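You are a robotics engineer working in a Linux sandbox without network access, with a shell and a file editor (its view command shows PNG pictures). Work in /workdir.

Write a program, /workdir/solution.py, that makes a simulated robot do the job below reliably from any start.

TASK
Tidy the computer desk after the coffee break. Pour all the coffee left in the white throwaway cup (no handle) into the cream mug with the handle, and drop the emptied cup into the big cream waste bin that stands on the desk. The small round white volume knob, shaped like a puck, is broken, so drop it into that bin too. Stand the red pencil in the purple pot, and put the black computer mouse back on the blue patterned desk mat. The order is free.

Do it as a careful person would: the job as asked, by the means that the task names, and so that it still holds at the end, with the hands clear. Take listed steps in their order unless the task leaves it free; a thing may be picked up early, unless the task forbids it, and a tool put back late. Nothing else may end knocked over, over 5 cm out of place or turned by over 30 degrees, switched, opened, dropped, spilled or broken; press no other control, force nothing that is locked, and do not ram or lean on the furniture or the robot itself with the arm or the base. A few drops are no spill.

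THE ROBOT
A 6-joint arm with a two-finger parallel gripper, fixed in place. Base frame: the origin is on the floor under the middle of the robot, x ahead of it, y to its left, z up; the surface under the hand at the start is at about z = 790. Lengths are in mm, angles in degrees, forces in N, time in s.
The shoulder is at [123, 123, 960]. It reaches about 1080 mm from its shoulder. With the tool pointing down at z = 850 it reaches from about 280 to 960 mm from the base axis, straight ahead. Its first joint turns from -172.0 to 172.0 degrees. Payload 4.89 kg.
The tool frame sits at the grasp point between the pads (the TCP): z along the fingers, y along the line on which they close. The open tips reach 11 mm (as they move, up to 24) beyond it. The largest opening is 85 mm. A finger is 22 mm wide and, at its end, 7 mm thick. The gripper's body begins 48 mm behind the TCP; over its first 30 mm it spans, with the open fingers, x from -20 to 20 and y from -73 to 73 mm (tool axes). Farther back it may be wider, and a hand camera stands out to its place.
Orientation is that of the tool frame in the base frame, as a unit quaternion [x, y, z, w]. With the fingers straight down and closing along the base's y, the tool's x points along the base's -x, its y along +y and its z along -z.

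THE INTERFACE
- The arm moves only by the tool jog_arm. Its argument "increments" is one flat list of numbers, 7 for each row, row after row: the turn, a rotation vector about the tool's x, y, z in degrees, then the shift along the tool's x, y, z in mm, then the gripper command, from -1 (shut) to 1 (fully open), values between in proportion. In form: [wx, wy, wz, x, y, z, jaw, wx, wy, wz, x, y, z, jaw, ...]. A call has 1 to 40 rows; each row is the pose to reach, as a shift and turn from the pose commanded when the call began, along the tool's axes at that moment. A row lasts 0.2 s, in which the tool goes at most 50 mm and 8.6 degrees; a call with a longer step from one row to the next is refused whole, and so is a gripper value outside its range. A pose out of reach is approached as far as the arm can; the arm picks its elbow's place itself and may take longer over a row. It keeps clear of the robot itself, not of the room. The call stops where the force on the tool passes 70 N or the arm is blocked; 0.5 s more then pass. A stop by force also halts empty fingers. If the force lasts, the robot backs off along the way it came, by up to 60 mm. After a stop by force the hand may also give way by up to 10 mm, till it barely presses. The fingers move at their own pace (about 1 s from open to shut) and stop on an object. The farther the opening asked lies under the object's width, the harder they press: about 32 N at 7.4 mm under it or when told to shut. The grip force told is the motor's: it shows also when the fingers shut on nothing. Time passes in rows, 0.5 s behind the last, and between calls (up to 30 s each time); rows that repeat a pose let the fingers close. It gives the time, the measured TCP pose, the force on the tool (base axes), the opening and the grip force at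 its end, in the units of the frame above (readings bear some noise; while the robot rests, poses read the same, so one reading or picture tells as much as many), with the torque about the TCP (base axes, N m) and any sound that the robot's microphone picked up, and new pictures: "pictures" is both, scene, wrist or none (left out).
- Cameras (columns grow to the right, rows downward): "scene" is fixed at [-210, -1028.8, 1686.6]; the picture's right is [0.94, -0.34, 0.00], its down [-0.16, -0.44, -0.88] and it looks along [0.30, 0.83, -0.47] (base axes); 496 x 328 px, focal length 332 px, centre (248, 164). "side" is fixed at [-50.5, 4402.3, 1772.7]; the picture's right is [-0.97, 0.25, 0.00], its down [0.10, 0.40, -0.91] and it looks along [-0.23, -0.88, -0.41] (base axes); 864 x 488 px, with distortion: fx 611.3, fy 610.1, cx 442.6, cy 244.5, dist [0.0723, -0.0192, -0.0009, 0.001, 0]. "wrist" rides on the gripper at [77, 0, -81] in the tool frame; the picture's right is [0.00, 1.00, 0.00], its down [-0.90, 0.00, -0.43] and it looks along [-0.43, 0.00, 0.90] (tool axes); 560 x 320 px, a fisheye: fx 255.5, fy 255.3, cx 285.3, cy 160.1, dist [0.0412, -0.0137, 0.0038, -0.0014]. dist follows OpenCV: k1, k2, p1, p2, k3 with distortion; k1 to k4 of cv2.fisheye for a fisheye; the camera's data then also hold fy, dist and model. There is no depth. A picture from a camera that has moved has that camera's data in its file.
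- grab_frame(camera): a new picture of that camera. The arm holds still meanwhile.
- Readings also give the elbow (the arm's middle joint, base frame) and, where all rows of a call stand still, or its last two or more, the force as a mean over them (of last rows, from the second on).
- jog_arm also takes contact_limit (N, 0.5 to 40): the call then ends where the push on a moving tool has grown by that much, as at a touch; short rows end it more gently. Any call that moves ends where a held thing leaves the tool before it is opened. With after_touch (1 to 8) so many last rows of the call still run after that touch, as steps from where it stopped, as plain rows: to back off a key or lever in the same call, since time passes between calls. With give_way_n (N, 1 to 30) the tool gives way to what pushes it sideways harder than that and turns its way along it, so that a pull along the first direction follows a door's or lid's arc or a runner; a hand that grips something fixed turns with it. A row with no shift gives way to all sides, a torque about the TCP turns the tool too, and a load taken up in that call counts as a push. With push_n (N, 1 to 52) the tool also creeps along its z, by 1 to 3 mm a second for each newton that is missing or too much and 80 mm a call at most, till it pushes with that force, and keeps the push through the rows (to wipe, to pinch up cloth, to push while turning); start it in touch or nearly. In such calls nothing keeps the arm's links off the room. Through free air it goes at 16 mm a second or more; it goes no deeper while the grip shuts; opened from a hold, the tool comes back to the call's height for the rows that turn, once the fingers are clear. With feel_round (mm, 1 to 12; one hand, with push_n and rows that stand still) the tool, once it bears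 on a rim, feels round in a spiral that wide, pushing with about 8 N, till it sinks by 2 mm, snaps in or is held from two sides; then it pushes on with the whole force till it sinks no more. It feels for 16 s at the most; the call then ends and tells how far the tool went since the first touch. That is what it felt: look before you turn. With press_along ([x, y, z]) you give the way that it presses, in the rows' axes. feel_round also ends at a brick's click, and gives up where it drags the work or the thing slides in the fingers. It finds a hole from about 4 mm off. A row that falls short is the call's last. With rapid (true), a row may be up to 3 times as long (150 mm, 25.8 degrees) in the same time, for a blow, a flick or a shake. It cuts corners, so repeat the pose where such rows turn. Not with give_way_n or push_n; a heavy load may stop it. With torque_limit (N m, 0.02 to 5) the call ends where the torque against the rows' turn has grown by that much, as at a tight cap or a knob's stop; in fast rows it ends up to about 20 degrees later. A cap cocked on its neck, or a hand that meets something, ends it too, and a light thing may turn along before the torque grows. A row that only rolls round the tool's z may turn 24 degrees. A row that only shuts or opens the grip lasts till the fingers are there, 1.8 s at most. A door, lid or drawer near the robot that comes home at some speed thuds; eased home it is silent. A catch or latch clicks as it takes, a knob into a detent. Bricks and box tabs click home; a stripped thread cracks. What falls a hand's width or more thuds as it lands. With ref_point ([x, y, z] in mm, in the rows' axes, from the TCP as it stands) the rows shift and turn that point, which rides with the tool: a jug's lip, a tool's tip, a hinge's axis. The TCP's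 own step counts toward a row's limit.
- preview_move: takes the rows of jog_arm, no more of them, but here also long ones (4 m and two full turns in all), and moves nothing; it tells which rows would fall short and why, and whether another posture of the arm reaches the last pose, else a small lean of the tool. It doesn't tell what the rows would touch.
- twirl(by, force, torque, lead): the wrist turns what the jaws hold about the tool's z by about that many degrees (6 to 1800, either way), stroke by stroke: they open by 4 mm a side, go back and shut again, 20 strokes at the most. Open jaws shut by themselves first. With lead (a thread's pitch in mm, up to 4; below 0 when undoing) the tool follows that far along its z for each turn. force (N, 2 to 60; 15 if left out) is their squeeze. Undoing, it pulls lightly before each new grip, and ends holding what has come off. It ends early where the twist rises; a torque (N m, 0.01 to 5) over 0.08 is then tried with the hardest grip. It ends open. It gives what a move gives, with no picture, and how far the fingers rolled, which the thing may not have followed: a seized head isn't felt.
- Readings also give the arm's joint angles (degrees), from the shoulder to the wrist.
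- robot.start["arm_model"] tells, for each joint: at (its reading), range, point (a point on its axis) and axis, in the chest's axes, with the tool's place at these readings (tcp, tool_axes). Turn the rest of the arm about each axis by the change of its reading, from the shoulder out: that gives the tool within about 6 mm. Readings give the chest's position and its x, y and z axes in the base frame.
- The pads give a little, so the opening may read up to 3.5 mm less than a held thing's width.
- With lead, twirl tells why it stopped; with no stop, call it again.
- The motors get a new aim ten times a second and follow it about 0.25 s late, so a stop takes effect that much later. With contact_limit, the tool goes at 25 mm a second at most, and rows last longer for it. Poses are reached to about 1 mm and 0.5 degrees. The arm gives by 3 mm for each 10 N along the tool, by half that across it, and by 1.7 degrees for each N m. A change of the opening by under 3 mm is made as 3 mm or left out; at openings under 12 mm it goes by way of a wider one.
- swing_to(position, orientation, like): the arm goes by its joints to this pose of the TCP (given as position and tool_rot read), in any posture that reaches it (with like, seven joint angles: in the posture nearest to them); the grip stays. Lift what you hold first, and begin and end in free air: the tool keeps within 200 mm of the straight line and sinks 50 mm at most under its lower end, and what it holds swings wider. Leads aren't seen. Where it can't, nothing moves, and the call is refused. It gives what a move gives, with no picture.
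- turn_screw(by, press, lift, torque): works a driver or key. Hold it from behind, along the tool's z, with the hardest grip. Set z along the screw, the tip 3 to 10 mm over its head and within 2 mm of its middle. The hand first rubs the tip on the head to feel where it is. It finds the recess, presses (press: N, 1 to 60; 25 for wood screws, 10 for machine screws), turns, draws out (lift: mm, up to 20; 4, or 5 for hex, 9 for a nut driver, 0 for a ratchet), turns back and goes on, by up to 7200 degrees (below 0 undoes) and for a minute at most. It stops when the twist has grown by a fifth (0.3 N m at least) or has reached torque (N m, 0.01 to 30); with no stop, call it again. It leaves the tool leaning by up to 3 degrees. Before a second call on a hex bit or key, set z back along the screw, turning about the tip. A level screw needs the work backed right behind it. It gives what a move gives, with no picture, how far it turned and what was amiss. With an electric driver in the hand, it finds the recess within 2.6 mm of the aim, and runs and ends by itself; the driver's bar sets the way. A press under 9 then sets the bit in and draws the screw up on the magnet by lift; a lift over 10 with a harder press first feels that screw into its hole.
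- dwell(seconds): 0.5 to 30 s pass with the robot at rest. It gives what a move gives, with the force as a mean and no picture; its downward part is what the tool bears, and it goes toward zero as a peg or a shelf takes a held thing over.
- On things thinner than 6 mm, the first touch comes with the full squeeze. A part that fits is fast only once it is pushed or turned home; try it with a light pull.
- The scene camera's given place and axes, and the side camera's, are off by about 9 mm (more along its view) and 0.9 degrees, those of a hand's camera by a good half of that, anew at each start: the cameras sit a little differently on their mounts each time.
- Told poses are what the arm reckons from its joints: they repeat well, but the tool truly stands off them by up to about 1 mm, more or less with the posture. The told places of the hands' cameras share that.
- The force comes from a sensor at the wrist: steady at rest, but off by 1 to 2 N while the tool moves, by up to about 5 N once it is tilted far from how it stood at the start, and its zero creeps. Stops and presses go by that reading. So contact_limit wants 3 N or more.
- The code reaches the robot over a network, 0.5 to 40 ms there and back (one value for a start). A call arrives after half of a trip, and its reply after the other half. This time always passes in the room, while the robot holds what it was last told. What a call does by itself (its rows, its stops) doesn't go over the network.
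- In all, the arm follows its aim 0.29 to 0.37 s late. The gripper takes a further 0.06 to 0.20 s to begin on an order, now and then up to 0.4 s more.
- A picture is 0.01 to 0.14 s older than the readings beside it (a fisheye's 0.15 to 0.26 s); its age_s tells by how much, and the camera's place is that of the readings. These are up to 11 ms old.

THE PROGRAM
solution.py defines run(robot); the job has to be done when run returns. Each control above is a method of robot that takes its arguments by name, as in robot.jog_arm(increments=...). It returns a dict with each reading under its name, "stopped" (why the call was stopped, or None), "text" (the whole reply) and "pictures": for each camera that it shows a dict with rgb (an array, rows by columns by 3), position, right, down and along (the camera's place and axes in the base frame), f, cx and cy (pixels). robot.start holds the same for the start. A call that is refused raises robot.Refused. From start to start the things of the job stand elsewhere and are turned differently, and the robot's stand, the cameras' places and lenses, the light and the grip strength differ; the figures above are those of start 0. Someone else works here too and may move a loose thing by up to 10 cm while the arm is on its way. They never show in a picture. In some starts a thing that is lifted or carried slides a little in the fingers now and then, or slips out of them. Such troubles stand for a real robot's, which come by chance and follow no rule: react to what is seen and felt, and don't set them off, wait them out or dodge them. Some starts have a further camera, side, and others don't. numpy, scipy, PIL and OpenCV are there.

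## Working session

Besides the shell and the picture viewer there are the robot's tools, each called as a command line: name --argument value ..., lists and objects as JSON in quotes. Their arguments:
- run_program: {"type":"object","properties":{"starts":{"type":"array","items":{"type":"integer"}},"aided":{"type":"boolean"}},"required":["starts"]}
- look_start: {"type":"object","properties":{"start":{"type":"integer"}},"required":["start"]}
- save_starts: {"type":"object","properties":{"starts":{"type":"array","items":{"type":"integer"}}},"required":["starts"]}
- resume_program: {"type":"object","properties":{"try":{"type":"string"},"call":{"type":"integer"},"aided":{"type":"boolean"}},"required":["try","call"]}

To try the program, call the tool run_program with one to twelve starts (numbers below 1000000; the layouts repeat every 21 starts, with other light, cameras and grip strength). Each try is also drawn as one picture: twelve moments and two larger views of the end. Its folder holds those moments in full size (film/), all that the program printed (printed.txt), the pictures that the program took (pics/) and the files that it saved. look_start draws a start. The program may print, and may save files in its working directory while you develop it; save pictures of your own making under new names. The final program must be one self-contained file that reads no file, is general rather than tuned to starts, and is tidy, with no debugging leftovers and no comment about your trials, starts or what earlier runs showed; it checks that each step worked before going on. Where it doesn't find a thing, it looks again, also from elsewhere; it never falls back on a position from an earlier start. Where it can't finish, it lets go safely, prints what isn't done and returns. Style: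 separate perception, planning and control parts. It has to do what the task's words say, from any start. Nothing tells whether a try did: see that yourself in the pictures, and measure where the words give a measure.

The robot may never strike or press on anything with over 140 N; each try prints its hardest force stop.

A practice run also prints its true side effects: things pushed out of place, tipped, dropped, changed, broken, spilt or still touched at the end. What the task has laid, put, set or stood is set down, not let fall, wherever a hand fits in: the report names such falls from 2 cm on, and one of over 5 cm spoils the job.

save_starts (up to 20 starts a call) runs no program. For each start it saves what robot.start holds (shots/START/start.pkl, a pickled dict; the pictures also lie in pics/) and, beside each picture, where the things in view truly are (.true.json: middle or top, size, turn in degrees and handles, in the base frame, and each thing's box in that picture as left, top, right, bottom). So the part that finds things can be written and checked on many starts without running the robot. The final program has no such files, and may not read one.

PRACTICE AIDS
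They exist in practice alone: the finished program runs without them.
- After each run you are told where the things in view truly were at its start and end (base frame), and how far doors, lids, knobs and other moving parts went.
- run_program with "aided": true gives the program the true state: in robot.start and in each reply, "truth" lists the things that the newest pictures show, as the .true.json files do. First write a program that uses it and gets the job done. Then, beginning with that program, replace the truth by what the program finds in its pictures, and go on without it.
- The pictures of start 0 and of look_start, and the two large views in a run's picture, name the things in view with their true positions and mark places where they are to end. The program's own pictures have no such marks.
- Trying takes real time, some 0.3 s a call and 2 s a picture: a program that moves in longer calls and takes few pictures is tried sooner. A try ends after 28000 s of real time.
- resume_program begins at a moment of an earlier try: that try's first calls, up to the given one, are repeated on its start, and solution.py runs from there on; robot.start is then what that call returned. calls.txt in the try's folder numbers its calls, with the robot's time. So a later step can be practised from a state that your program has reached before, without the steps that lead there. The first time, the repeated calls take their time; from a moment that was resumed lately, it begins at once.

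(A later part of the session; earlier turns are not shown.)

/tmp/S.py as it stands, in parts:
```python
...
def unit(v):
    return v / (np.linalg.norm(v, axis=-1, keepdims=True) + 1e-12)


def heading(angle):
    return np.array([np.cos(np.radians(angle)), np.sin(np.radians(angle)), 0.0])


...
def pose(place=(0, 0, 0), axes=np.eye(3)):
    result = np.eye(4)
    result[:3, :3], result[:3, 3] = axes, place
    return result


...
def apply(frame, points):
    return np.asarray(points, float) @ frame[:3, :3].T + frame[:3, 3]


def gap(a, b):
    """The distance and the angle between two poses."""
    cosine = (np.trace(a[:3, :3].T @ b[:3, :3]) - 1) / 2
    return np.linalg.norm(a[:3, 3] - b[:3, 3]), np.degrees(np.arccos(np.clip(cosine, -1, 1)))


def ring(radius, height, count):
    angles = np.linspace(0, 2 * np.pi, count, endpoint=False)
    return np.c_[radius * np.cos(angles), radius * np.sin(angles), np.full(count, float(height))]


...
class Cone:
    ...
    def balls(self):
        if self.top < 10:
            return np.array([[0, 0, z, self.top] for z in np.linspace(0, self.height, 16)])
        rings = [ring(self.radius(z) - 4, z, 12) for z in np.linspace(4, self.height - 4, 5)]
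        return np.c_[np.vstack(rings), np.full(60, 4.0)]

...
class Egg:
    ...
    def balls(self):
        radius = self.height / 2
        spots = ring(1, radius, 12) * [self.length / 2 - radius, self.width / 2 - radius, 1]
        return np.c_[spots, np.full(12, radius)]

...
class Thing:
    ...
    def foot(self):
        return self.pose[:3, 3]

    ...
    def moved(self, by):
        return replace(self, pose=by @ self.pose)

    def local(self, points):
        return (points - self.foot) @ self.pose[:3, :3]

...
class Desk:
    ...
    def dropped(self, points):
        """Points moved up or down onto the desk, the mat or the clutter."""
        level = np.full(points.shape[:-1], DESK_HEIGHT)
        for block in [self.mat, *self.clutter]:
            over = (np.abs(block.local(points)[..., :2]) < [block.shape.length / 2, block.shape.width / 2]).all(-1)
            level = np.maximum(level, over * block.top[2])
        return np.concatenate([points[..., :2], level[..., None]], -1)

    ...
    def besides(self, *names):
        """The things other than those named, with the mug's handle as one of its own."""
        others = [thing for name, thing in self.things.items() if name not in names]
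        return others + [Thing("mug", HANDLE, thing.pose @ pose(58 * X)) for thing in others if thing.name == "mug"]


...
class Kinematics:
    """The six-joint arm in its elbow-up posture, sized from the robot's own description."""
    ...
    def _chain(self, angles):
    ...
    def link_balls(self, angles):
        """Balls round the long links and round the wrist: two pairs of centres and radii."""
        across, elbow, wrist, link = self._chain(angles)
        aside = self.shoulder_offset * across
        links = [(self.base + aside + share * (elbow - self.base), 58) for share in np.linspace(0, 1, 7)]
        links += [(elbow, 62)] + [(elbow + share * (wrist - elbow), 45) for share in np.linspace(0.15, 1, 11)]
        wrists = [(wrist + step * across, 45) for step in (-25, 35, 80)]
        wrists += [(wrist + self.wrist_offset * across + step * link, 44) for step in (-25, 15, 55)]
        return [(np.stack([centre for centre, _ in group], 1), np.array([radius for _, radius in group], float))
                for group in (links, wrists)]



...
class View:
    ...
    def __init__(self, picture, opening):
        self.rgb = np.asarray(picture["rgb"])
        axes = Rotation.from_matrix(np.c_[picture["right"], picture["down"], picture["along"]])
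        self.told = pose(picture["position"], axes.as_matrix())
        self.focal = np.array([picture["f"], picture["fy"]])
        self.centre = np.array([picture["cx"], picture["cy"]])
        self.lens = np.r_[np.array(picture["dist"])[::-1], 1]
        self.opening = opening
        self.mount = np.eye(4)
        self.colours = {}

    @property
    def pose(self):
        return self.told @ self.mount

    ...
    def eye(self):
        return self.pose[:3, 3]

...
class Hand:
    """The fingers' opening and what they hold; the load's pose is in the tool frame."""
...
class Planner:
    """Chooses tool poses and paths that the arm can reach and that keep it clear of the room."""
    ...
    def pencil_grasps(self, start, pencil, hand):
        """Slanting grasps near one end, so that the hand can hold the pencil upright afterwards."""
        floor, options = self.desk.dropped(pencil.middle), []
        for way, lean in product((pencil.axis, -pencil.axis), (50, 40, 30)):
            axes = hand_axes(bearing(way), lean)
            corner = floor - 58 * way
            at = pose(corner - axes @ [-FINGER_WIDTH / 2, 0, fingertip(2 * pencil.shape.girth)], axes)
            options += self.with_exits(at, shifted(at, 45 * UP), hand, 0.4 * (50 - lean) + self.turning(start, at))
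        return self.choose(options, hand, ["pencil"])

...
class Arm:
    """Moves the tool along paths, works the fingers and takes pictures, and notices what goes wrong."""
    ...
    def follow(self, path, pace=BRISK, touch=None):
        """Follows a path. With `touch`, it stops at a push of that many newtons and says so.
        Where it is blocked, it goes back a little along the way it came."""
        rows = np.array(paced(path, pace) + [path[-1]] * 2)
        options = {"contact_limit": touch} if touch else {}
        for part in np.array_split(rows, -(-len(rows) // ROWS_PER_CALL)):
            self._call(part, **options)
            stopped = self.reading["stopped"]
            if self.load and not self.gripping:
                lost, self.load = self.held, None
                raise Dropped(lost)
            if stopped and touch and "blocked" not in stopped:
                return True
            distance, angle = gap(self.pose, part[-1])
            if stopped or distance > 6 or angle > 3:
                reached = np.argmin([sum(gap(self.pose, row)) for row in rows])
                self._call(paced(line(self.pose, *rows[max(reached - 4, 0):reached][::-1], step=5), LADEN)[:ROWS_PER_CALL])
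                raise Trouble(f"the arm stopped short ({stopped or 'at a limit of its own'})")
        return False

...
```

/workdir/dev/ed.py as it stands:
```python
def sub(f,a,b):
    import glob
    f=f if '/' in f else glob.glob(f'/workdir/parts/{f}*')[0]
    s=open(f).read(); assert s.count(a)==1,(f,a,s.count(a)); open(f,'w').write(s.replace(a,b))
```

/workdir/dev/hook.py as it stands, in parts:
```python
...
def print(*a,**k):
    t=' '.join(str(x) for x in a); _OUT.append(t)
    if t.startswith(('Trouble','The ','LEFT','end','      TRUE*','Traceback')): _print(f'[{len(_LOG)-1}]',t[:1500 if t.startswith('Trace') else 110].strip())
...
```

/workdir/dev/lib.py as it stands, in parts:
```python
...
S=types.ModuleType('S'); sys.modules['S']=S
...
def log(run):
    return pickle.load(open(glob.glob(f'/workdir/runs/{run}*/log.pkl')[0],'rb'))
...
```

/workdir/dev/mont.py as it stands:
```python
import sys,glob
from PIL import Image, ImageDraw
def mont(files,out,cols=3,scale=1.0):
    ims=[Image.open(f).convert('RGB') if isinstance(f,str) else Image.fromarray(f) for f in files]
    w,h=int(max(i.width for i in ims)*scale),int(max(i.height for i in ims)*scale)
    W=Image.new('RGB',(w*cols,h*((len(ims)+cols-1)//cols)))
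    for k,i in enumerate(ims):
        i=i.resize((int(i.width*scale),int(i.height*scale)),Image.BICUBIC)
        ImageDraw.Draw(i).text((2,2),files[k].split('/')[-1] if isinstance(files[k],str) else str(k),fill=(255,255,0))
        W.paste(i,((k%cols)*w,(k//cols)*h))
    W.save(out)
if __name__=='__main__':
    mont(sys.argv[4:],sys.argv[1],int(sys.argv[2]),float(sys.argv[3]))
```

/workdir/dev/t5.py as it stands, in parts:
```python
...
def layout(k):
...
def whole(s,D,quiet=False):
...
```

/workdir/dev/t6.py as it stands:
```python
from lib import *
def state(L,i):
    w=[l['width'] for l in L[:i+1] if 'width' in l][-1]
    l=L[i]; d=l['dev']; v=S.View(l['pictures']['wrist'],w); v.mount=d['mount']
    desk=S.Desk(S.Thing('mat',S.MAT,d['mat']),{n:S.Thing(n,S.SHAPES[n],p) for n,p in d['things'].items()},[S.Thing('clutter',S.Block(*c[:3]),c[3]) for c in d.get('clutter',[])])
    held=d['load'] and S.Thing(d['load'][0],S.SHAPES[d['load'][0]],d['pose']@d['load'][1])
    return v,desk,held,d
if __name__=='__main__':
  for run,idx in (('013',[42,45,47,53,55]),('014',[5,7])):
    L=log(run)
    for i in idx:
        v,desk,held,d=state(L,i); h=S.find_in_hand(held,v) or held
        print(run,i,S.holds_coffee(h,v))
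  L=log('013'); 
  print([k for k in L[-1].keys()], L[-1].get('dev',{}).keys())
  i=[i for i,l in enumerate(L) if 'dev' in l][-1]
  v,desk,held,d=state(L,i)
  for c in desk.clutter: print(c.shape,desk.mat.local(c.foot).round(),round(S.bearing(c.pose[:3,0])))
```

run_program --starts '[8,2,14,9,10,11,12,13]' --aided true

```text
start 8: the program ran to its end; ended at 258 s after 108 calls; force stops 0; side effects: none; picture: runs/016_start8/film.png
truly, at the start (base frame, mm): mixing cup middle [530.0, 260.0, 833.0], turned -180.0 degrees; mug middle [590.0, 82.0, 840.0], turned -90.0 degrees; volume knob middle [610.0, 580.0, 807.0], turned -180.0 degrees; pencil middle [500.0, 480.0, 797.0], turned -90.0 degrees; printed pot top [620.0, 400.0, 797.0], turned -180.0 degrees; fan test stand middle [-910.0, 3544.0, 893.0], turned 0.0 degrees; computer mouse middle [670.0, -248.0, 808.0], turned -90.0 degrees; desk mat middle [595.0, 230.0, 791.0], turned -180.0 degrees
truly, at the end (base frame, mm): mixing cup middle [581.0, -434.0, 834.0], turned 109.0 degrees; mug middle [590.0, 82.0, 840.0], turned -90.0 degrees; volume knob middle [582.0, -509.0, 815.0], turned -88.0 degrees; printed pot top [620.0, 400.0, 797.0], turned 180.0 degrees; fan test stand middle [-910.0, 3544.0, 893.0], turned 0.0 degrees; computer mouse middle [605.0, -141.0, 811.0], turned -89.0 degrees; desk mat middle [595.0, 230.0, 791.0], turned 180.0 degrees; wrist rest middle [495.0, 50.0, 799.0], turned 180.0 degrees; desk speaker middle [880.0, -130.0, 850.0], turned -90.0 degrees; desk speaker middle [790.0, -370.0, 850.0], turned -90.0 degrees; cream waste bin middle [569.0, -461.0, 908.0], turned 88.0 degrees; keyboard middle [725.0, 130.0, 808.0], turned -90.0 degrees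; standing desk top top [600.0, 50.0, 790.0], turned -90.0 degrees; monitor middle [924.0, 80.0, 1062.0], turned -90.0 degrees
truly, parts that move: drive dock copy button slides from 0 (shut) to 4 (open) mm: -0 at the start, -0 to -0 on the way, -0 at the end; middle computer fan turns from 0 (shut) to 360 (open) degrees: 0 at the start, 0 to 0 on the way, 0 at the end; top computer fan turns from 0 (shut) to 360 (open) degrees: 0 at the start, 0 to 0 on the way, 0 at the end; bottom computer fan turns from 0 (shut) to 360 (open) degrees: 0 at the start, 0 to 0 on the way, 0 at the end; small printer file dial turns from 0 (shut) to 120 (open) degrees: 0 at the start, 0 to 0 on the way, 0 at the end; small printer door turns from 0 (shut) to 110 (open) degrees: 0 at the start, 0 to 0 on the way, 0 at the end; computer power switch turns from 0 (shut) to 44 (open) degrees: -0 at the start, -0 to -0 on the way, -0 at the end
[108] LEFT []
[108] end t 257.8 calls 109 real 456

start 2: the program ran to its end; ended at 259 s after 109 calls; force stops 0; side effects: none; picture: runs/016_start2/film.png
truly, at the start (base frame, mm): mixing cup middle [480.0, 210.0, 833.0], turned -180.0 degrees; mug middle [540.0, 32.0, 840.0], turned -90.0 degrees; volume knob middle [560.0, 530.0, 807.0], turned -180.0 degrees; pencil middle [450.0, 430.0, 797.0], turned -90.0 degrees; printed pot top [570.0, 350.0, 797.0], turned -180.0 degrees; fan test stand middle [-960.0, 3494.0, 893.0], turned 0.0 degrees; computer mouse middle [650.0, -310.0, 808.0], turned -100.0 degrees; desk mat middle [545.0, 180.0, 791.0], turned -180.0 degrees
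truly, at the end (base frame, mm): mixing cup middle [471.0, -350.0, 843.0], turned 131.0 degrees; mug middle [540.0, 32.0, 840.0], turned -90.0 degrees; volume knob middle [407.0, -400.0, 808.0], turned -161.0 degrees; pencil middle [561.0, 334.0, 881.0], turned 59.0 degrees; printed pot top [570.0, 350.0, 797.0], turned -180.0 degrees; fan test stand middle [-960.0, 3494.0, 893.0], turned 0.0 degrees; computer mouse middle [532.0, -181.0, 811.0], turned 89.0 degrees; desk mat middle [545.0, 180.0, 791.0], turned -180.0 degrees; cream waste bin middle [451.0, -375.0, 908.0], turned 85.0 degrees; wrist rest middle [445.0, 0.0, 799.0], turned -180.0 degrees; desk speaker middle [830.0, -180.0, 850.0], turned -90.0 degrees; desk speaker middle [740.0, -420.0, 850.0], turned -90.0 degrees; keyboard middle [675.0, 80.0, 808.0], turned -90.0 degrees; monitor middle [874.0, 30.0, 1062.0], turned -90.0 degrees; standing desk top top [550.0, 0.0, 790.0], turned -90.0 degrees
truly, parts that move: drive dock copy button slides from 0 (shut) to 4 (open) mm: -0 at the start, -0 to -0 on the way, -0 at the end; computer power switch turns from 0 (shut) to 44 (open) degrees: -0 at the start, -0 to -0 on the way, -0 at the end
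[99] Trouble: the arm stopped short (at a limit of its own).
[109] LEFT []
[109] end t 258.8 calls 110 real 484

start 14: the program ran to its end; ended at 330 s after 150 calls; force stops 0; side effects: none; picture: runs/016_start14/film.png
truly, at the start (base frame, mm): mixing cup middle [530.0, 210.0, 833.0], turned 180.0 degrees; mug middle [590.0, 32.0, 840.0], turned -90.0 degrees; volume knob middle [610.0, 530.0, 807.0], turned 180.0 degrees; pencil middle [500.0, 430.0, 797.0], turned -90.0 degrees; printed pot top [620.0, 350.0, 797.0], turned 180.0 degrees; fan test stand middle [-909.0, 3494.0, 893.0], turned 0.0 degrees; computer mouse middle [732.0, -298.0, 808.0], turned -83.0 degrees; desk mat middle [595.0, 180.0, 791.0], turned 180.0 degrees
truly, at the end (base frame, mm): mixing cup middle [537.0, -433.0, 853.0], turned 123.0 degrees; mug middle [590.0, 32.0, 840.0], turned -90.0 degrees; printed pot top [620.0, 350.0, 797.0], turned 180.0 degrees; fan test stand middle [-909.0, 3494.0, 893.0], turned 0.0 degrees; computer mouse middle [596.0, -180.0, 811.0], turned -89.0 degrees; desk mat middle [595.0, 180.0, 791.0], turned 180.0 degrees; wrist rest middle [495.0, 0.0, 799.0], turned 180.0 degrees; cream waste bin middle [510.0, -459.0, 908.0], turned -179.0 degrees; desk speaker middle [880.0, -180.0, 850.0], turned -90.0 degrees; desk speaker middle [790.0, -420.0, 850.0], turned -90.0 degrees; keyboard middle [725.0, 80.0, 808.0], turned -90.0 degrees; monitor middle [924.0, 30.0, 1062.0], turned -90.0 degrees; standing desk top top [600.0, 0.0, 790.0], turned -90.0 degrees
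truly, parts that move: drive dock copy button slides from 0 (shut) to 4 (open) mm: -0 at the start, -0 to -0 on the way, -0 at the end; small printer door turns from 0 (shut) to 110 (open) degrees: 0 at the start, 0 to 0 on the way, 0 at the end; small printer bed slides from 0 (shut) to 89 (open) mm: -0 at the start, -0 to -0 on the way, -0 at the end; computer power switch turns from 0 (shut) to 44 (open) degrees: -0 at the start, -0 to -0 on the way, -0 at the end; small printer file dial turns from 0 (shut) to 120 (open) degrees: 0 at the start, 0 to 0 on the way, 0 at the end; top computer fan turns from 0 (shut) to 360 (open) degrees: 0 at the start, 0 to 0 on the way, 0 at the end; middle computer fan turns from 0 (shut) to 360 (open) degrees: 0 at the start, 0 to 0 on the way, 0 at the end; bottom computer fan turns from 0 (shut) to 360 (open) degrees: 0 at the start, 0 to 0 on the way, 0 at the end
[15] TRUE* knob moved by [  2. -65.   0.] tilt 0
[19] TRUE* knob moved by [  1. -15.   0.] tilt 0
[32] Trouble: the knob slipped out of the fingers.
[48] Trouble: the knob slipped out of the fingers.
[150] LEFT []
[150] end t 329.9 calls 151 real 547

start 9: the program ran to its end; ended at 283 s after 118 calls; force stops 0; side effects: none; picture: runs/016_start9/film.png
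truly, at the start (base frame, mm): mixing cup middle [580.0, 210.0, 833.0], turned 180.0 degrees; mug middle [640.0, 32.0, 840.0], turned -90.0 degrees; cream waste bin top [638.0, -559.0, 793.0], turned -175.0 degrees; volume knob middle [660.0, 530.0, 807.0], turned 180.0 degrees; pencil middle [550.0, 430.0, 797.0], turned -90.0 degrees; printed pot top [670.0, 350.0, 797.0], turned 180.0 degrees; fan test stand middle [-859.0, 3494.0, 893.0], turned 0.0 degrees; computer mouse middle [576.0, -358.0, 808.0], turned 163.0 degrees; desk mat middle [645.0, 180.0, 791.0], turned 180.0 degrees
truly, at the end (base frame, mm): mixing cup middle [623.0, -569.0, 825.0], turned 173.0 degrees; mug middle [640.0, 32.0, 840.0], turned -90.0 degrees; cream waste bin top [638.0, -560.0, 793.0], turned -175.0 degrees; volume knob middle [643.0, -508.0, 808.0], turned 172.0 degrees; pencil middle [670.0, 330.0, 881.0], turned 88.0 degrees; printed pot top [670.0, 350.0, 797.0], turned 180.0 degrees; fan test stand middle [-859.0, 3494.0, 893.0], turned 0.0 degrees; computer mouse middle [646.0, -182.0, 811.0], turned 90.0 degrees; desk mat middle [645.0, 180.0, 791.0], turned 180.0 degrees; wrist rest middle [545.0, 0.0, 799.0], turned 180.0 degrees; desk speaker middle [930.0, -180.0, 850.0], turned -90.0 degrees; desk speaker middle [840.0, -420.0, 850.0], turned -90.0 degrees; keyboard middle [775.0, 80.0, 808.0], turned -90.0 degrees; standing desk top top [650.0, 0.0, 790.0], turned -90.0 degrees; monitor middle [974.0, 30.0, 1062.0], turned -90.0 degrees; cream waste bin middle [638.0, -560.0, 908.0], turned -175.0 degrees
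truly, parts that move: drive dock copy button slides from 0 (shut) to 4 (open) mm: -0 at the start, -0 to -0 on the way, -0 at the end; computer power switch turns from 0 (shut) to 44 (open) degrees: -0 at the start, -0 to -0 on the way, -0 at the end; middle computer fan turns from 0 (shut) to 360 (open) degrees: 0 at the start, 0 to 0 on the way, 0 at the end; top computer fan turns from 0 (shut) to 360 (open) degrees: 0 at the start, 0 to 0 on the way, 0 at the end
[118] LEFT []
[118] end t 282.9 calls 119 real 490

start 10: the program ran to its end; ended at 269 s after 109 calls; force stops 0; side effects: none; picture: runs/016_start10/film.png
truly, at the start (base frame, mm): mixing cup middle [480.0, 210.0, 833.0], turned 180.0 degrees; mug middle [540.0, 32.0, 840.0], turned -90.0 degrees; cream waste bin top [552.0, -477.0, 793.0], turned -8.0 degrees; volume knob middle [560.0, 530.0, 807.0], turned 180.0 degrees; pencil middle [450.0, 430.0, 797.0], turned -90.0 degrees; printed pot top [570.0, 350.0, 797.0], turned 180.0 degrees; fan test stand middle [-945.0, 3441.0, 893.0], turned -2.0 degrees; computer mouse middle [528.0, -305.0, 808.0], turned -88.0 degrees; desk mat middle [545.0, 180.0, 791.0], turned 180.0 degrees; monitor middle [874.0, 30.0, 1062.0], turned -90.0 degrees; wrist rest middle [445.0, 0.0, 799.0], turned 180.0 degrees
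truly, at the end (base frame, mm): mixing cup middle [561.0, -464.0, 834.0], turned 125.0 degrees; mug middle [540.0, 32.0, 840.0], turned -90.0 degrees; cream waste bin top [553.0, -477.0, 793.0], turned -8.0 degrees; volume knob middle [557.0, -526.0, 808.0], turned -14.0 degrees; pencil middle [564.0, 332.0, 881.0], turned 71.0 degrees; printed pot top [570.0, 350.0, 797.0], turned 180.0 degrees; fan test stand middle [-945.0, 3441.0, 893.0], turned -2.0 degrees; computer mouse middle [543.0, -182.0, 811.0], turned -77.0 degrees; desk mat middle [545.0, 180.0, 791.0], turned 180.0 degrees; wrist rest middle [445.0, 0.0, 799.0], turned 180.0 degrees; cream waste bin middle [553.0, -477.0, 908.0], turned -8.0 degrees; desk speaker middle [830.0, -180.0, 850.0], turned -90.0 degrees; desk speaker middle [740.0, -420.0, 850.0], turned -90.0 degrees; keyboard middle [675.0, 80.0, 808.0], turned -90.0 degrees; standing desk top top [550.0, 0.0, 790.0], turned -90.0 degrees; monitor middle [874.0, 30.0, 1062.0], turned -90.0 degrees
truly, parts that move: drive dock copy button slides from 0 (shut) to 4 (open) mm: -0 at the start, -0 to -0 on the way, -0 at the end; computer power switch turns from 0 (shut) to 44 (open) degrees: -0 at the start, -0 to -0 on the way, -0 at the end; small printer file dial turns from 0 (shut) to 120 (open) degrees: 0 at the start, 0 to 0 on the way, 0 at the end; small printer door turns from 0 (shut) to 110 (open) degrees: 0 at the start, 0 to 0 on the way, 0 at the end; small printer power switch turns from 0 (shut) to 44 (open) degrees: -0 at the start, -0 to -0 on the way, -0 at the end; middle computer fan turns from 0 (shut) to 360 (open) degrees: 0 at the start, 0 to 0 on the way, 0 at the end; top computer fan turns from 0 (shut) to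 360 (open) degrees: 0 at the start, 0 to 0 on the way, 0 at the end
[109] LEFT []
[109] end t 269.2 calls 110 real 478

start 11: the program ran to its end; ended at 272 s after 108 calls; force stops 0; side effects: none; picture: runs/016_start11/film.png
truly, at the start (base frame, mm): mixing cup middle [530.0, 160.0, 833.0], turned 180.0 degrees; mug middle [590.0, -18.0, 840.0], turned -90.0 degrees; volume knob middle [610.0, 480.0, 807.0], turned 180.0 degrees; pencil middle [500.0, 380.0, 797.0], turned -90.0 degrees; printed pot top [620.0, 300.0, 797.0], turned 180.0 degrees; fan test stand middle [-909.0, 3444.0, 893.0], turned 0.0 degrees; computer mouse middle [700.0, -360.0, 808.0], turned -100.0 degrees; desk mat middle [595.0, 130.0, 791.0], turned 180.0 degrees
truly, at the end (base frame, mm): mixing cup middle [598.0, -567.0, 825.0], turned 7.0 degrees; mug middle [590.0, -18.0, 840.0], turned -90.0 degrees; volume knob middle [548.0, -607.0, 808.0], turned 37.0 degrees; printed pot top [620.0, 300.0, 797.0], turned 180.0 degrees; fan test stand middle [-909.0, 3444.0, 893.0], turned 0.0 degrees; computer mouse middle [595.0, -230.0, 811.0], turned -90.0 degrees; desk mat middle [595.0, 130.0, 791.0], turned 180.0 degrees; wrist rest middle [495.0, -50.0, 799.0], turned 180.0 degrees; desk speaker middle [880.0, -230.0, 850.0], turned -90.0 degrees; desk speaker middle [790.0, -470.0, 850.0], turned -90.0 degrees; keyboard middle [725.0, 30.0, 808.0], turned -90.0 degrees; cream waste bin middle [589.0, -588.0, 908.0], turned -78.0 degrees; standing desk top top [600.0, -50.0, 790.0], turned -90.0 degrees; monitor middle [924.0, -20.0, 1062.0], turned -90.0 degrees
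truly, parts that move: drive dock copy button slides from 0 (shut) to 4 (open) mm: -0 at the start, -0 to -0 on the way, -0 at the end; computer power switch turns from 0 (shut) to 44 (open) degrees: -0 at the start, -0 to -0 on the way, -0 at the end; middle computer fan turns from 0 (shut) to 360 (open) degrees: 0 at the start, 0 to 0 on the way, 0 at the end; top computer fan turns from 0 (shut) to 360 (open) degrees: 0 at the start, 0 to 0 on the way, 0 at the end; bottom computer fan turns from 0 (shut) to 360 (open) degrees: 0 at the start, 0 to 0 on the way, 0 at the end
[108] LEFT []
[108] end t 271.5 calls 109 real 478

start 12: the program ran to its end; ended at 257 s after 108 calls; force stops 0; side effects: none; picture: runs/016_start12/film.png
truly, at the start (base frame, mm): mixing cup middle [530.0, 210.0, 833.0], turned 180.0 degrees; mug middle [590.0, 32.0, 840.0], turned -90.0 degrees; volume knob middle [610.0, 530.0, 807.0], turned 180.0 degrees; pencil middle [500.0, 430.0, 797.0], turned -90.0 degrees; printed pot top [620.0, 350.0, 797.0], turned 180.0 degrees; fan test stand middle [-909.0, 3494.0, 893.0], turned 0.0 degrees; computer mouse middle [711.0, -287.0, 808.0], turned -99.0 degrees; desk mat middle [595.0, 180.0, 791.0], turned 180.0 degrees
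truly, at the end (base frame, mm): mixing cup middle [535.0, -511.0, 834.0], turned -116.0 degrees; mug middle [590.0, 32.0, 840.0], turned -90.0 degrees; volume knob middle [469.0, -526.0, 808.0], turned 125.0 degrees; pencil middle [621.0, 330.0, 881.0], turned 84.0 degrees; printed pot top [620.0, 350.0, 797.0], turned 180.0 degrees; fan test stand middle [-909.0, 3494.0, 893.0], turned 0.0 degrees; computer mouse middle [596.0, -191.0, 811.0], turned -88.0 degrees; desk mat middle [595.0, 180.0, 791.0], turned 180.0 degrees; wrist rest middle [495.0, 0.0, 799.0], turned 180.0 degrees; desk speaker middle [880.0, -180.0, 850.0], turned -90.0 degrees; desk speaker middle [790.0, -420.0, 850.0], turned -90.0 degrees; keyboard middle [725.0, 80.0, 808.0], turned -90.0 degrees; cream waste bin middle [519.0, -538.0, 908.0], turned -91.0 degrees; standing desk top top [600.0, 0.0, 790.0], turned -90.0 degrees; monitor middle [924.0, 30.0, 1062.0], turned -90.0 degrees
truly, parts that move: drive dock copy button slides from 0 (shut) to 4 (open) mm: -0 at the start, -0 to -0 on the way, -0 at the end; computer power switch turns from 0 (shut) to 44 (open) degrees: -0 at the start, -0 to -0 on the way, -0 at the end; middle computer fan turns from 0 (shut) to 360 (open) degrees: 0 at the start, 0 to 0 on the way, 0 at the end; top computer fan turns from 0 (shut) to 360 (open) degrees: 0 at the start, 0 to 0 on the way, 0 at the end; small printer file dial turns from 0 (shut) to 120 (open) degrees: 0 at the start, 0 to 0 on the way, 0 at the end
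[108] LEFT []
[108] end t 257.1 calls 109 real 479

start 13: the program ran to its end; ended at 343 s after 159 calls; force stops 0; side effects: none; picture: runs/016_start13/film.png
truly, at the start (base frame, mm): mixing cup middle [580.0, 260.0, 833.0], turned 180.0 degrees; mug middle [640.0, 82.0, 840.0], turned -90.0 degrees; volume knob middle [660.0, 580.0, 807.0], turned 180.0 degrees; pencil middle [550.0, 480.0, 797.0], turned -90.0 degrees; printed pot top [670.0, 400.0, 797.0], turned 180.0 degrees; fan test stand middle [-859.0, 3544.0, 893.0], turned 0.0 degrees; computer mouse middle [623.0, -234.0, 808.0], turned -88.0 degrees; desk mat middle [645.0, 230.0, 791.0], turned 180.0 degrees
truly, at the end (base frame, mm): mixing cup middle [665.0, -472.0, 825.0], turned 119.0 degrees; mug middle [640.0, 82.0, 840.0], turned -90.0 degrees; volume knob middle [598.0, -495.0, 808.0], turned -13.0 degrees; printed pot top [670.0, 400.0, 797.0], turned 180.0 degrees; fan test stand middle [-859.0, 3544.0, 893.0], turned 0.0 degrees; computer mouse middle [635.0, -130.0, 811.0], turned -90.0 degrees; desk mat middle [645.0, 230.0, 791.0], turned 180.0 degrees; wrist rest middle [545.0, 50.0, 799.0], turned 180.0 degrees; desk speaker middle [930.0, -130.0, 850.0], turned -90.0 degrees; desk speaker middle [840.0, -370.0, 850.0], turned -90.0 degrees; keyboard middle [775.0, 130.0, 808.0], turned -90.0 degrees; cream waste bin middle [641.0, -478.0, 908.0], turned -167.0 degrees; standing desk top top [650.0, 50.0, 790.0], turned -90.0 degrees; monitor middle [974.0, 80.0, 1062.0], turned -90.0 degrees
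truly, parts that move: drive dock copy button slides from 0 (shut) to 4 (open) mm: -0 at the start, -0 to -0 on the way, -0 at the end; small printer door turns from 0 (shut) to 110 (open) degrees: 0 at the start, 0 to 0 on the way, 0 at the end; computer power switch turns from 0 (shut) to 44 (open) degrees: -0 at the start, -0 to -0 on the way, -0 at the end; middle computer fan turns from 0 (shut) to 360 (open) degrees: 0 at the start, 0 to 0 on the way, 0 at the end; top computer fan turns from 0 (shut) to 360 (open) degrees: 0 at the start, 0 to 0 on the way, 0 at the end; bottom computer fan turns from 0 (shut) to 360 (open) degrees: 0 at the start, 0 to 0 on the way, 0 at the end
[22] Trouble: the knob slipped out of the fingers.
[92] Trouble: the pencil slipped out of the fingers.
[110] Trouble: the pencil slipped out of the fingers.
[159] LEFT []
[159] end t 343.2 calls 160 real 580
```

```bash
cd /workdir/dev; sed -n "/take('mouse'/,\$p" ../runs/016_start2/dev.txt | cut -c1-140; echo; sed -n "/take('knob'/,/take('cup'/p" ../runs/016_start14/dev.txt | cut -c1-140; echo;  sed -n "/take('knob'/,/take('mouse'/p" ../runs/016_start13/dev.txt | cut -c1-140; grep -h "floor_shade\|litter" ../runs/016*/dev.txt | awk '{printf "%s %.2f; ", substr($1,1,1), $4}'; python3 -c "
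from lib import *
L=log('016_start2')
for i in range(96,101):
    l=L[i]
    if 'position' in l: print(i,l['position'],l['wrist_force'],l['joint angles'],l['text'][:300] if i==99 else '')"
```

```text
take('mouse',) #87 t207.6 real 381
      TRUE cup moved by [-3.  3.  0.] tilt 33
      TRUE bin moved by [-3.  2.  0.] tilt 0
Trouble: the arm stopped short (at a limit of its own).
take('mouse',) #99 t232.9 real 430
      TRUE cup moved by [6. 2. 0.] tilt 32
      TRUE knob moved by [1. 7. 0.] tilt 0
      held mouse: true-believed in tool [-1.6  1.9  5.5] tilt 9 believed 0
set_down #102 t242.9 real 453
   #105 t252.9 [ 532. -178.  835.] w56.8 g34.4 F[0.9, 0.8, 1.0] STOP stopped in row 8: the force on the tool changed by as much a 
      TRUE mouse moved by [  -1.    3. -183.] tilt 0
LEFT []
end t 258.8 calls 110 real 484

take('knob',) #10 t20.3 real 70
      TRUE* knob moved by [  2. -65.   0.] tilt 0
   find knob #15 1v -> [612. 470. 806.] err [-0.   4.7] 0.1s
      TRUE* knob moved by [  1. -15.   0.] tilt 0
   #32 t74.3 [610. 458. 998.] w6.4 g1.3 F[0.6, -0.5, 0.1] STOP stopped in row 8: the held thing left the tool; the commande thud
Trouble: the knob slipped out of the fingers.
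after_slip #32 t74.3 real 132
      TRUE knob moved by [-4.  6.  0.] tilt 0
take('knob',) #35 t78.7 real 138
search('bin',) #47 t98.6 real 165
   #48 t100.0 [ 618.  442. 1052.] w10.4 g1.3 F[-0.4, -0.1, -0.2] STOP stopped in row 4: the held thing left the tool; the commande thud
Trouble: the knob slipped out of the fingers.
after_slip #48 t100.0 real 167
take('knob',) #51 t104.1 real 172
search('bin',) #63 t123.9 real 199
      held knob: true-believed in tool [-6.1  0.1  5.1] tilt 60 believed 51
   #69 t145.8 [ 508. -461. 1016.] w85.2 g0.0 F[0.6, -0.7, 0.0] STOP  thud
search('bin',) #70 t147.9 real 233
      TRUE knob moved by [ 236.  137. -289.] tilt 0
   litter_area #74 -> 1440.0
take('cup',) #74 t154.5 real 242

take('knob',) #10 t20.8 real 70
   #22 t61.1 [660. 581. 997.] w23.5 g1.2 F[0.2, -0.7, -0.8] STOP stopped in row 8: the held thing left the tool; the commande thud
Trouble: the knob slipped out of the fingers.
after_slip #22 t61.1 real 115
take('knob',) #25 t66.7 real 121
search('bin',) #37 t86.9 real 148
   #43 t107.6 [ 637. -473. 1016.] w85.2 g0.1 F[-0.6, -1.2, -0.8] STOP  thud
search('bin',) #44 t109.7 real 182
      TRUE knob moved by [ 222. -168. -297.] tilt 180
   litter_area #48 -> 1503.0
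take('cup',) #48 t116.0 real 190
   floor_shade #64 -> 0.14791330695152283
   floor_shade #69 -> 0.8791410326957703
take('cup',) #69 t167.1 real 277
search('bin',) #69 t167.1 real 277
      held cup: true-believed in tool [ 7.   0.2 -2.7] tilt 13 believed 11
   #74 t183.1 [ 637. -482. 1018.] w84.7 g0.0 F[0.0, -1.1, 0.1] STOP  thud
search('bin',) #75 t185.6 real 312
      TRUE cup moved by [  26. -292. -280.] tilt 87
      TRUE knob moved by [-10.   0.   0.] tilt 180
   litter_area #79 -> 6822.0
take('pencil',) #79 t192.1 real 323
   #87 t208.3 [550. 546. 816.] w31.7 g0.1 F[0.4, -3.3, 0.0] STOP stopped in row 8: the force on the tool changed by as much a 
   #92 t216.2 [550. 511. 929.] w0.0 g33.7 F[-0.5, -3.9, -1.6] STOP stopped in row 4: the held thing left the tool; the commande 
Trouble: the pencil slipped out of the fingers.
after_slip #92 t216.2 real 368
take('pencil',) #95 t220.1 real 376
   #103 t231.2 [549. 548. 816.] w31.9 g0.1 F[0.2, -4.2, -0.4] STOP stopped in row 7: the force on the tool changed by as much a 
   #110 t242.2 [ 557.  456. 1055.] w0.0 g30.8 F[-0.4, -3.7, -0.6] STOP stopped in row 5: the held thing left the tool; the commande thud
Trouble: the pencil slipped out of the fingers.
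after_slip #110 t242.2 real 422
      TRUE pencil moved by [  -2.    1. -183.] tilt 72
take('pencil',) #113 t246.2 real 431
   #121 t257.4 [547. 479. 816.] w31.9 g0.0 F[0.3, -4.2, 0.1] STOP stopped in row 7: the force on the tool changed by as much a 
   #134 t289.2 [674. 371. 947.] w6.5 g41.6 F[-0.5, 1.9, 0.9] STOP stopped in row 26: the force on the tool changed by as much  
      TRUE pencil moved by [  -2.  -22. -150.] tilt 94
   pencil_in_pot #138 -> [-0.26 -0.14  0.96]
take('mouse',) #138 t298.5 real 520
l 1323.00; f 0.20; f 0.65; l 6768.00; l 1521.00; f 0.20; f 0.90; l 7092.00; l 1341.00; f 0.25; f 1.00; l 6039.00; l 1503.00; f 0.15; f 0.88; l 6822.00; l 1440.00; f 0.21; f 0.94; l 4788.00; l 1476.00; f 0.33; f 0.90; l 6471.00; l 981.00; f 0.29; f 0.97; l 5787.00; l 1494.00; f 0.34; f 0.91; l 7227.00; 96 [649.7, -309.7, 823.3] [-0.8, -0.4, 6.4] [-40.0, 42.1, 0.0, 77.4, 102.6, 88.3, -30.4] 
97 [649.7, -309.7, 823.3] [-0.7, 0.0, 6.1] [-40.0, 42.1, 0.0, 77.4, 102.6, 88.3, -30.4] 
98 [658.7, -321.2, 863.3] [-0.8, 0.6, -1.7] [-40.1, 41.7, 0.0, 71.3, 95.1, 88.5, -30.7] 
99 [651.8, -311.4, 831.9] [1.3, -2.9, 9.3] [-40.1, 41.6, 0.0, 76.6, 101.4, 88.0, -30.5] time_s: 232.9
position: [651.8, -311.4, 831.9]
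tool_rot: [0.085, 0.985, 0.1, -0.109]
wrist_force: [1.3, -2.9, 9.3]
torque: [0.28, 0.04, 0.0]
width: 56.8
grip_force: 35.0
joint angles: [-40.1, 41.6, 0.0, 76.6, 101.4, 88.0, -30.5]
elbow: [280.9, -176.0, 1278.1]
joints allow a turn about the tool's z o
100 [614.0, -259.9, 1018.7] [-0.1, 0.0, -0.8] [-38.2, 17.4, 0.0, 87.5, 102.7, 89.1, 44.3] 
```

View /workdir/runs/016_start2/film.png

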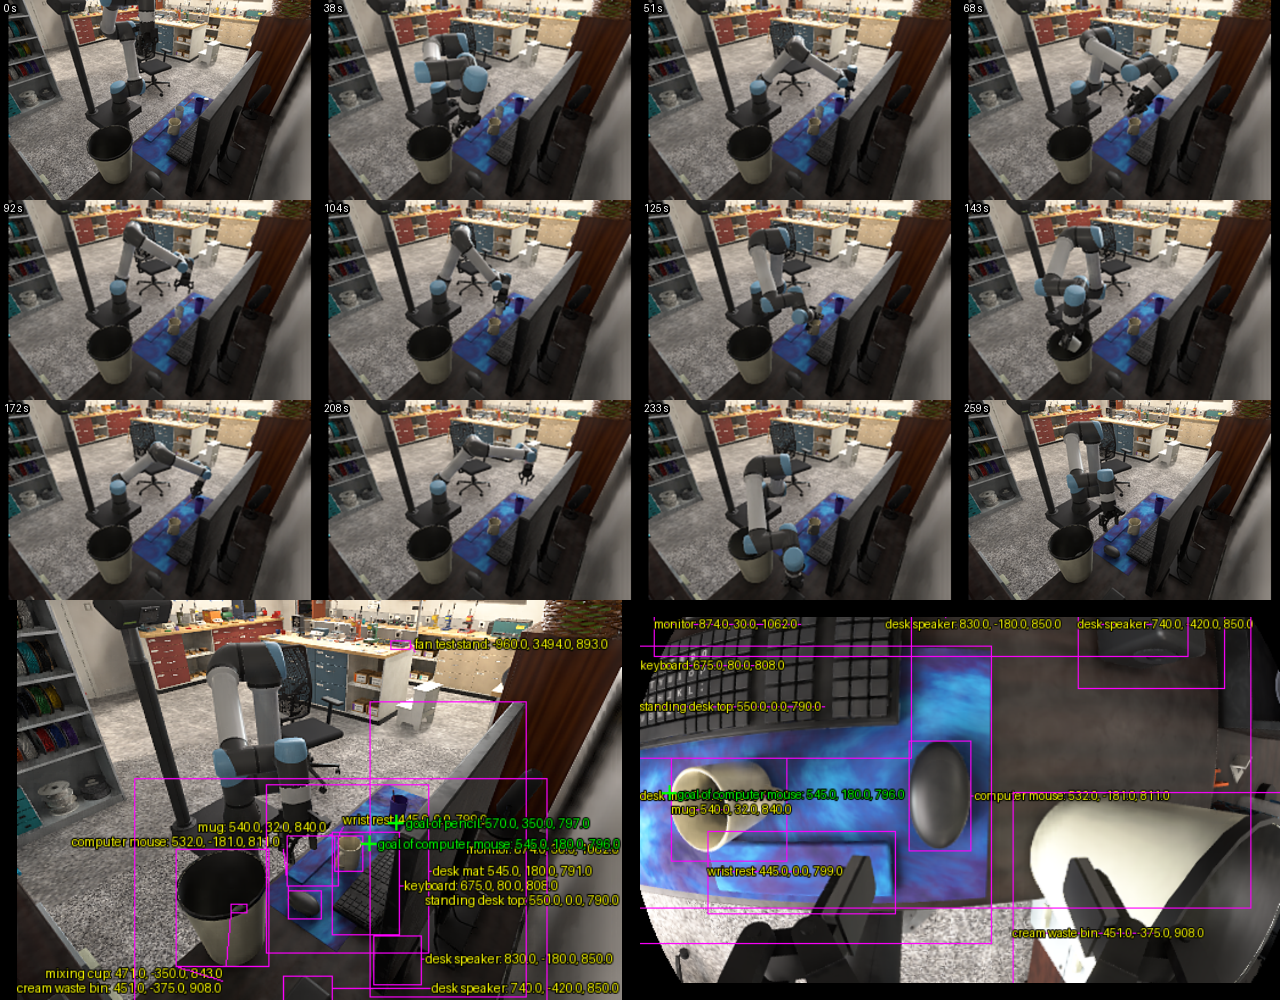

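```bash
cd /workdir/dev; cat > t13.py <<'E'
from lib import *
import t6,t12
L=log('016_start2'); v,desk,held,d=t6.state(L,[i for i,l in enumerate(L) if 'dev' in l and i<92][-1]); K=S.Kinematics(L[0]); P=S.Planner(K,desk)
print('believed bin',desk.things['bin'].foot.round(1))
for i in range(86,102):
    l=L[i]
    if 'position' in l:
        at=S.pose(l['position'],S.Rotation.from_quat(l['tool_rot']).as_matrix()); q=np.array(l['joint angles'])[[0,1,3,4,5,6]][None]
        across,elbow,wrist,link=K._chain(q); rim=S.apply(desk.things['bin'].pose,S.ring(100,235,360))
        fa=S.unit(wrist-elbow)[0]; n=np.cross(fa,across[0]); loc=(rim-wrist[0])@np.c_[fa,across[0],n]
        rad=np.hypot(loc[:,1],loc[:,2]); k=rad.argmin(); k2=np.linalg.norm(loc,axis=1).argmin()
        print(i,l['position'],l['width'],l['wrist_force'],t12.why(P,at[None],S.Hand())[:14],'tube',loc[k].round(),round(rad[k]),'wrist',loc[k2].round())
    else: print(i,[ (t['name'][-3:],t.get('centre',t.get('top')),t.get('tilt')) for t in l['truth'] if 'bin' in t['name']])
E
python3 t13.py; python3 -c "
from PIL import Image; import glob
f=sorted(glob.glob('/workdir/runs/016_start2/film/*')); print(f[-4:]); im=Image.open([x for x in f if '10' in x.split('/')[-1][:3]][0]); print(im.size); w,h=im.size; im.crop((int(w*.2),int(h*.3),int(w*.7),h)).resize((w*3//2,int(h*.7*3)),Image.BICUBIC).save('/workdir/view/a.png')"
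```

```text
believed bin [ 449.8 -381.2  790. ]
86 [536.4, 470.4, 997.8] 24.0 [1.1, 1.0, 0.1] bin:link510@20 tube [-644. -446. -284.] 529 wrist [-576. -483. -274.]
87 []
88 [536.4, 470.5, 998.0] 85.2 [0.8, 1.1, 0.1] bin:link510@20 tube [-643. -446. -286.] 529 wrist [-575. -483. -275.]
89 [659.1, -322.9, 1000.5] 85.2 [-0.9, 0.0, -0.3] bin:cam75@210  tube [  25.   -8. -235.] 235 wrist [  23.   -1. -235.]
90 [('bin', [451.0, -381.0, 908.0], 0)]
91 [660.2, -322.2, 874.2] 85.2 [-0.8, 0.1, -0.4] bin:cam37@84 m tube [  38.  -12. -103.] 104 wrist [  35.   -2. -105.]
92 [('bin', [451.0, -381.0, 908.0], 0)]
93 [650.3, -310.7, 825.5] 85.2 [-1.0, 0.2, -0.4] bin:link12@36  tube [ 42.  -7. -46.] 47 wrist [ 38.   4. -49.]
94 [('bin', [448.0, -379.0, 793.0], None), ('bin', [448.0, -379.0, 908.0], 0)]
95 [649.9, -310.1, 822.2] 85.2 [-0.4, 0.4, 0.0] bin:link8@32 m tube [ 38.  -9. -43.] 44 wrist [ 33.   3. -46.]
96 [649.7, -309.7, 823.3] 63.6 [-0.8, -0.4, 6.4] bin:link9@33 m tube [ 38.  -7. -44.] 45 wrist [ 34.   4. -47.]
97 [649.7, -309.7, 823.3] 63.6 [-0.7, 0.0, 6.1] bin:link9@33 m tube [ 38.  -7. -44.] 45 wrist [ 34.   4. -47.]
98 [658.7, -321.2, 863.3] 56.8 [-0.8, 0.6, -1.7] bin:cam37@73 m tube [ 35. -11. -93.] 94 wrist [ 32.  -3. -94.]
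99 [651.8, -311.4, 831.9] 56.8 [1.3, -2.9, 9.3] bin:link18@42  tube [ 41.  -8. -54.] 55 wrist [ 37.   3. -57.]
100 [614.0, -259.9, 1018.7] 56.8 [-0.1, 0.0, -0.8] bin:side44@229 tube [ 186.  -21. -199.] 200 wrist [  47.   27. -236.]
101 [532.2, -178.8, 1013.2] 56.8 [0.9, 0.3, -0.1] bin:side57@223 tube [351. -16. -47.] 49 wrist [ 194.  -43. -121.]
['/workdir/runs/016_start2/film/08_172s.png', '/workdir/runs/016_start2/film/09_208s.png', '/workdir/runs/016_start2/film/10_233s.png', '/workdir/runs/016_start2/film/11_259s.png']
(640, 400)
```

View /workdir/view/a.png

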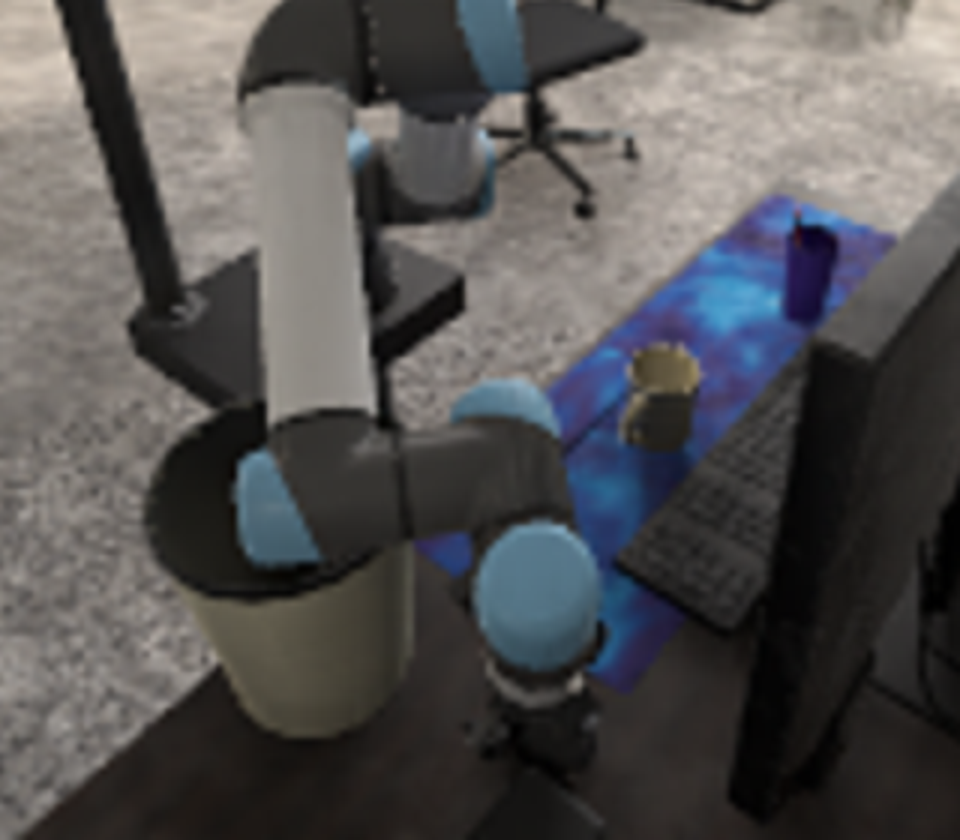

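```bash
cd /workdir/dev; python3 - <<'E'
from ed import sub
sub('10','''        wrists = [(wrist + step * across, 45) for step in (-25, 35, 80)]
        wrists += [(wrist + self.wrist_offset * across + step * link, 44) for step in (-25, 15, 55)]''','''        wrists = [(wrist + step * across, 63) for step in (-15, 20, 55, 85)]
        wrists += [(wrist + self.wrist_offset * across + step * link, 56) for step in (-15, 20, 55, 95)]''')
sub('30','product((pencil.axis, -pencil.axis), (50, 40, 30))','product((pencil.axis, -pencil.axis), (50, 40, 30, 15, 0))')
sub('40','''        self.mount = np.eye(4)

    @property
    def pose(self):''','''        self.mount = np.eye(4)
        self.lag = 0.0

    @property
    def pose(self):''')
sub('40','''        """Follows a path. With `touch`, it stops at a push of that many newtons and says so.
        Where it is blocked, it goes back a little along the way it came."""''','''        """Follows a path. With `touch`, it stops at a push of that many newtons and says so, as it does
        where a link is held up. Where it is blocked, it goes back a little along the way it came."""''')
sub('40','''            if stopped and touch and "blocked" not in stopped:
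                return True
            distance, angle = gap(self.pose, part[-1])
            if stopped or distance > 6 or angle > 3:
''','''            distance, angle = gap(self.pose, part[-1])
            distance, self.lag = distance - self.lag, 0.0 if stopped else distance
            if touch and ("blocked" not in stopped if stopped else 3 < distance < 10):
                return True
            if stopped or distance > 6 or angle > 3:
''')
s=open('hook.py').read()
s+='''
_c=Arm._call
def _call(self,rows,**k):
    _c(self,rows,**k); d,a=gap(self.pose,rows[-1])
    if not self.reading['stopped'] and (d>1.8 or a>1): print(f"   MISS #{len(_LOG)-1} {d:.1f}mm {a:.1f}deg rows {len(rows)} {k}")
Arm._call=_call
'''
open('hook.py','w').write(s)
E
python3 t12.py | cut -c1-120
cat > t14.py <<'E'
from lib import *
import t5
rng=np.random.default_rng(int(sys.argv[1])); names=sys.argv[3:]
for it in range(int(sys.argv[2])):
    k=int(rng.integers(21)); s,D=t5.layout(k); n=names[it%len(names)]; th=D.things[n]
    for _ in range(200):
        d=rng.uniform(50,100)*S.heading(rng.uniform(0,360)); new=th.moved(S.pose(d))
        b=S.apply(new.pose,new.shape.balls[:,:3]); r=new.shape.balls[:,3]
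        room=min((o.distance(b)-r).min() for o in D.besides(n)+D.clutter+S.Planner(None,D).furniture)
        loc=D.mat.local(b)
        if room>20 and loc[:,0].min()>-165 and loc[:,1].max()<460: break
    else: continue
    D.things[n]=new.moved(S.pose(D.dropped(new.middle)-D.dropped(th.middle)-d)); out=t5.whole(s,D)
    parts=out.split(' | '); low=[p for p in parts if 'FAIL' in p or (' c' in p and p.split(' c')[-1].split()[0].lstrip('-').isdigit() and int(p.split(' c')[-1].split()[0])<8)]
    print(k,n,D.mat.local(new.middle).round()[:2],round(room),low,flush=True) if low else print('.',end='',flush=True)
E
(timeout 550 python3 t14.py 1 70 cup mug pot knob pencil > /tmp/a1.txt 2>&1 &  timeout 550 python3 t14.py 2 60 mouse bin mouse > /tmp/a2.txt 2>&1; wait); grep -v "no bin\|missing" /tmp/a1.txt; echo; grep -v "no bin\|missing" /tmp/a2.txt
```

```text
mouse [  76. -564.] bin [ -26. -690.] mat [596. 229. 790.] 7 1.6
   f0 l14 b10 c2 15 bin:side1@84 mon:cam110@27 spk:cam2@27 strip:cam1@27
   f180 l-14 b-10 c3 18 bin:side1@84 mon:body176@27 spk:body65@27 strip:body66@27
   f168 l-14 b-10 c0 24 bin:wrist0@27 mon:side167@27 spk:body61@27 strip:side57@27
   f348 l14 b10 c3 26 bin:side2@84 mon:cam114@27 spk:cam4@27 strip:cam5@27
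mouse [ 105. -490.] bin [ -94. -561.] mat [545. 180. 790.] 0 1.6
mouse [ 137. -478.] bin [ -85. -639.] mat [595. 180. 790.] 20 1.6
   f187 l14 b-10 c10 15 bin:wrist11@27 mon:wrist10@210 spk:side13@27 strip:body-41@27
   f187 l14 b-10 c10 18 bin:wrist11@27 mon:wrist10@84 spk:side13@27 strip:body-41@27
   f187 l14 b-10 c7 19 bin:wrist7@27 mon:wrist17@112 spk:side12@27 strip:body-38@27
   f199 l14 b-10 c9 21 bin:wrist9@27 mon:wrist24@140 spk:side14@27 strip:body-40@27
..17 pot [-37. 189.] 26 ['FAIL 1s']
11 knob [-32. 382.] 54 ['FAIL 1s']
..2 mug [  -4. -205.] 22 ['mouse FAIL(0) 3s']
.....3 pot [-16. 210.] 49 ['FAIL 1s']
.........15 pot [-18. 207.] 45 ['FAIL 1s']
....2 pot [ 52. 216.] 60 ['mouse FAIL(0) 3s']
...1 mug [ -5. -48.] 21 ['FAIL 1s']
...2 cup [-18.  56.] 47 ['FAIL 1s']
.5 pot [-29. 178.] 34 ['FAIL 1s']
...17 mug [  1. -60.] 21 ['FAIL 1s']
..11 pencil [-158.  224.] 108 ['FAIL 1s']
13 cup [-24.  61.] 53 ['FAIL 1s']
.....2 mug [  -4. -210.] 21 ['mouse FAIL(0) 3s']
.2 knob [ 89. 313.] 106 ['mouse FAIL(0) 3s']
.0 cup [-3. -7.] 32 ['FAIL 1s']
...6 pencil [-96. 326.] 87 ['FAIL 1s']
.5 mug [ -3. -77.] 22 ['FAIL 1s']
..2 pencil [-34. 176.] 27 ['mouse FAIL(0) 3s']
7 cup [-2. 46.] 31 ['FAIL 1s']
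....

.............14 bin [ -57. -586.] 91 ['mouse FAIL(0) 3s']
..11 bin [ -65. -767.] 33 ['FAIL 1s']
.11 mouse [  26. -519.] 80 ['FAIL 1s']
..2 mouse [  75. -424.] 71 ['mouse f170 l-28 b-10 c5']
........11 mouse [ 160. -489.] 32 ['FAIL 1s']
6 bin [ -37. -734.] 66 ['FAIL 1s']
11 mouse [  66. -538.] 36 ['FAIL 1s']
2 mouse [  52. -480.] 39 ['mouse FAIL(0) 3s']
...11 bin [ -11. -651.] 81 ['FAIL 2s']
.....17 bin [ -18. -597.] 46 ['mouse FAIL(0) 3s']
..........6 mouse [ 127. -430.] 77 ['FAIL 1s']
.....
```

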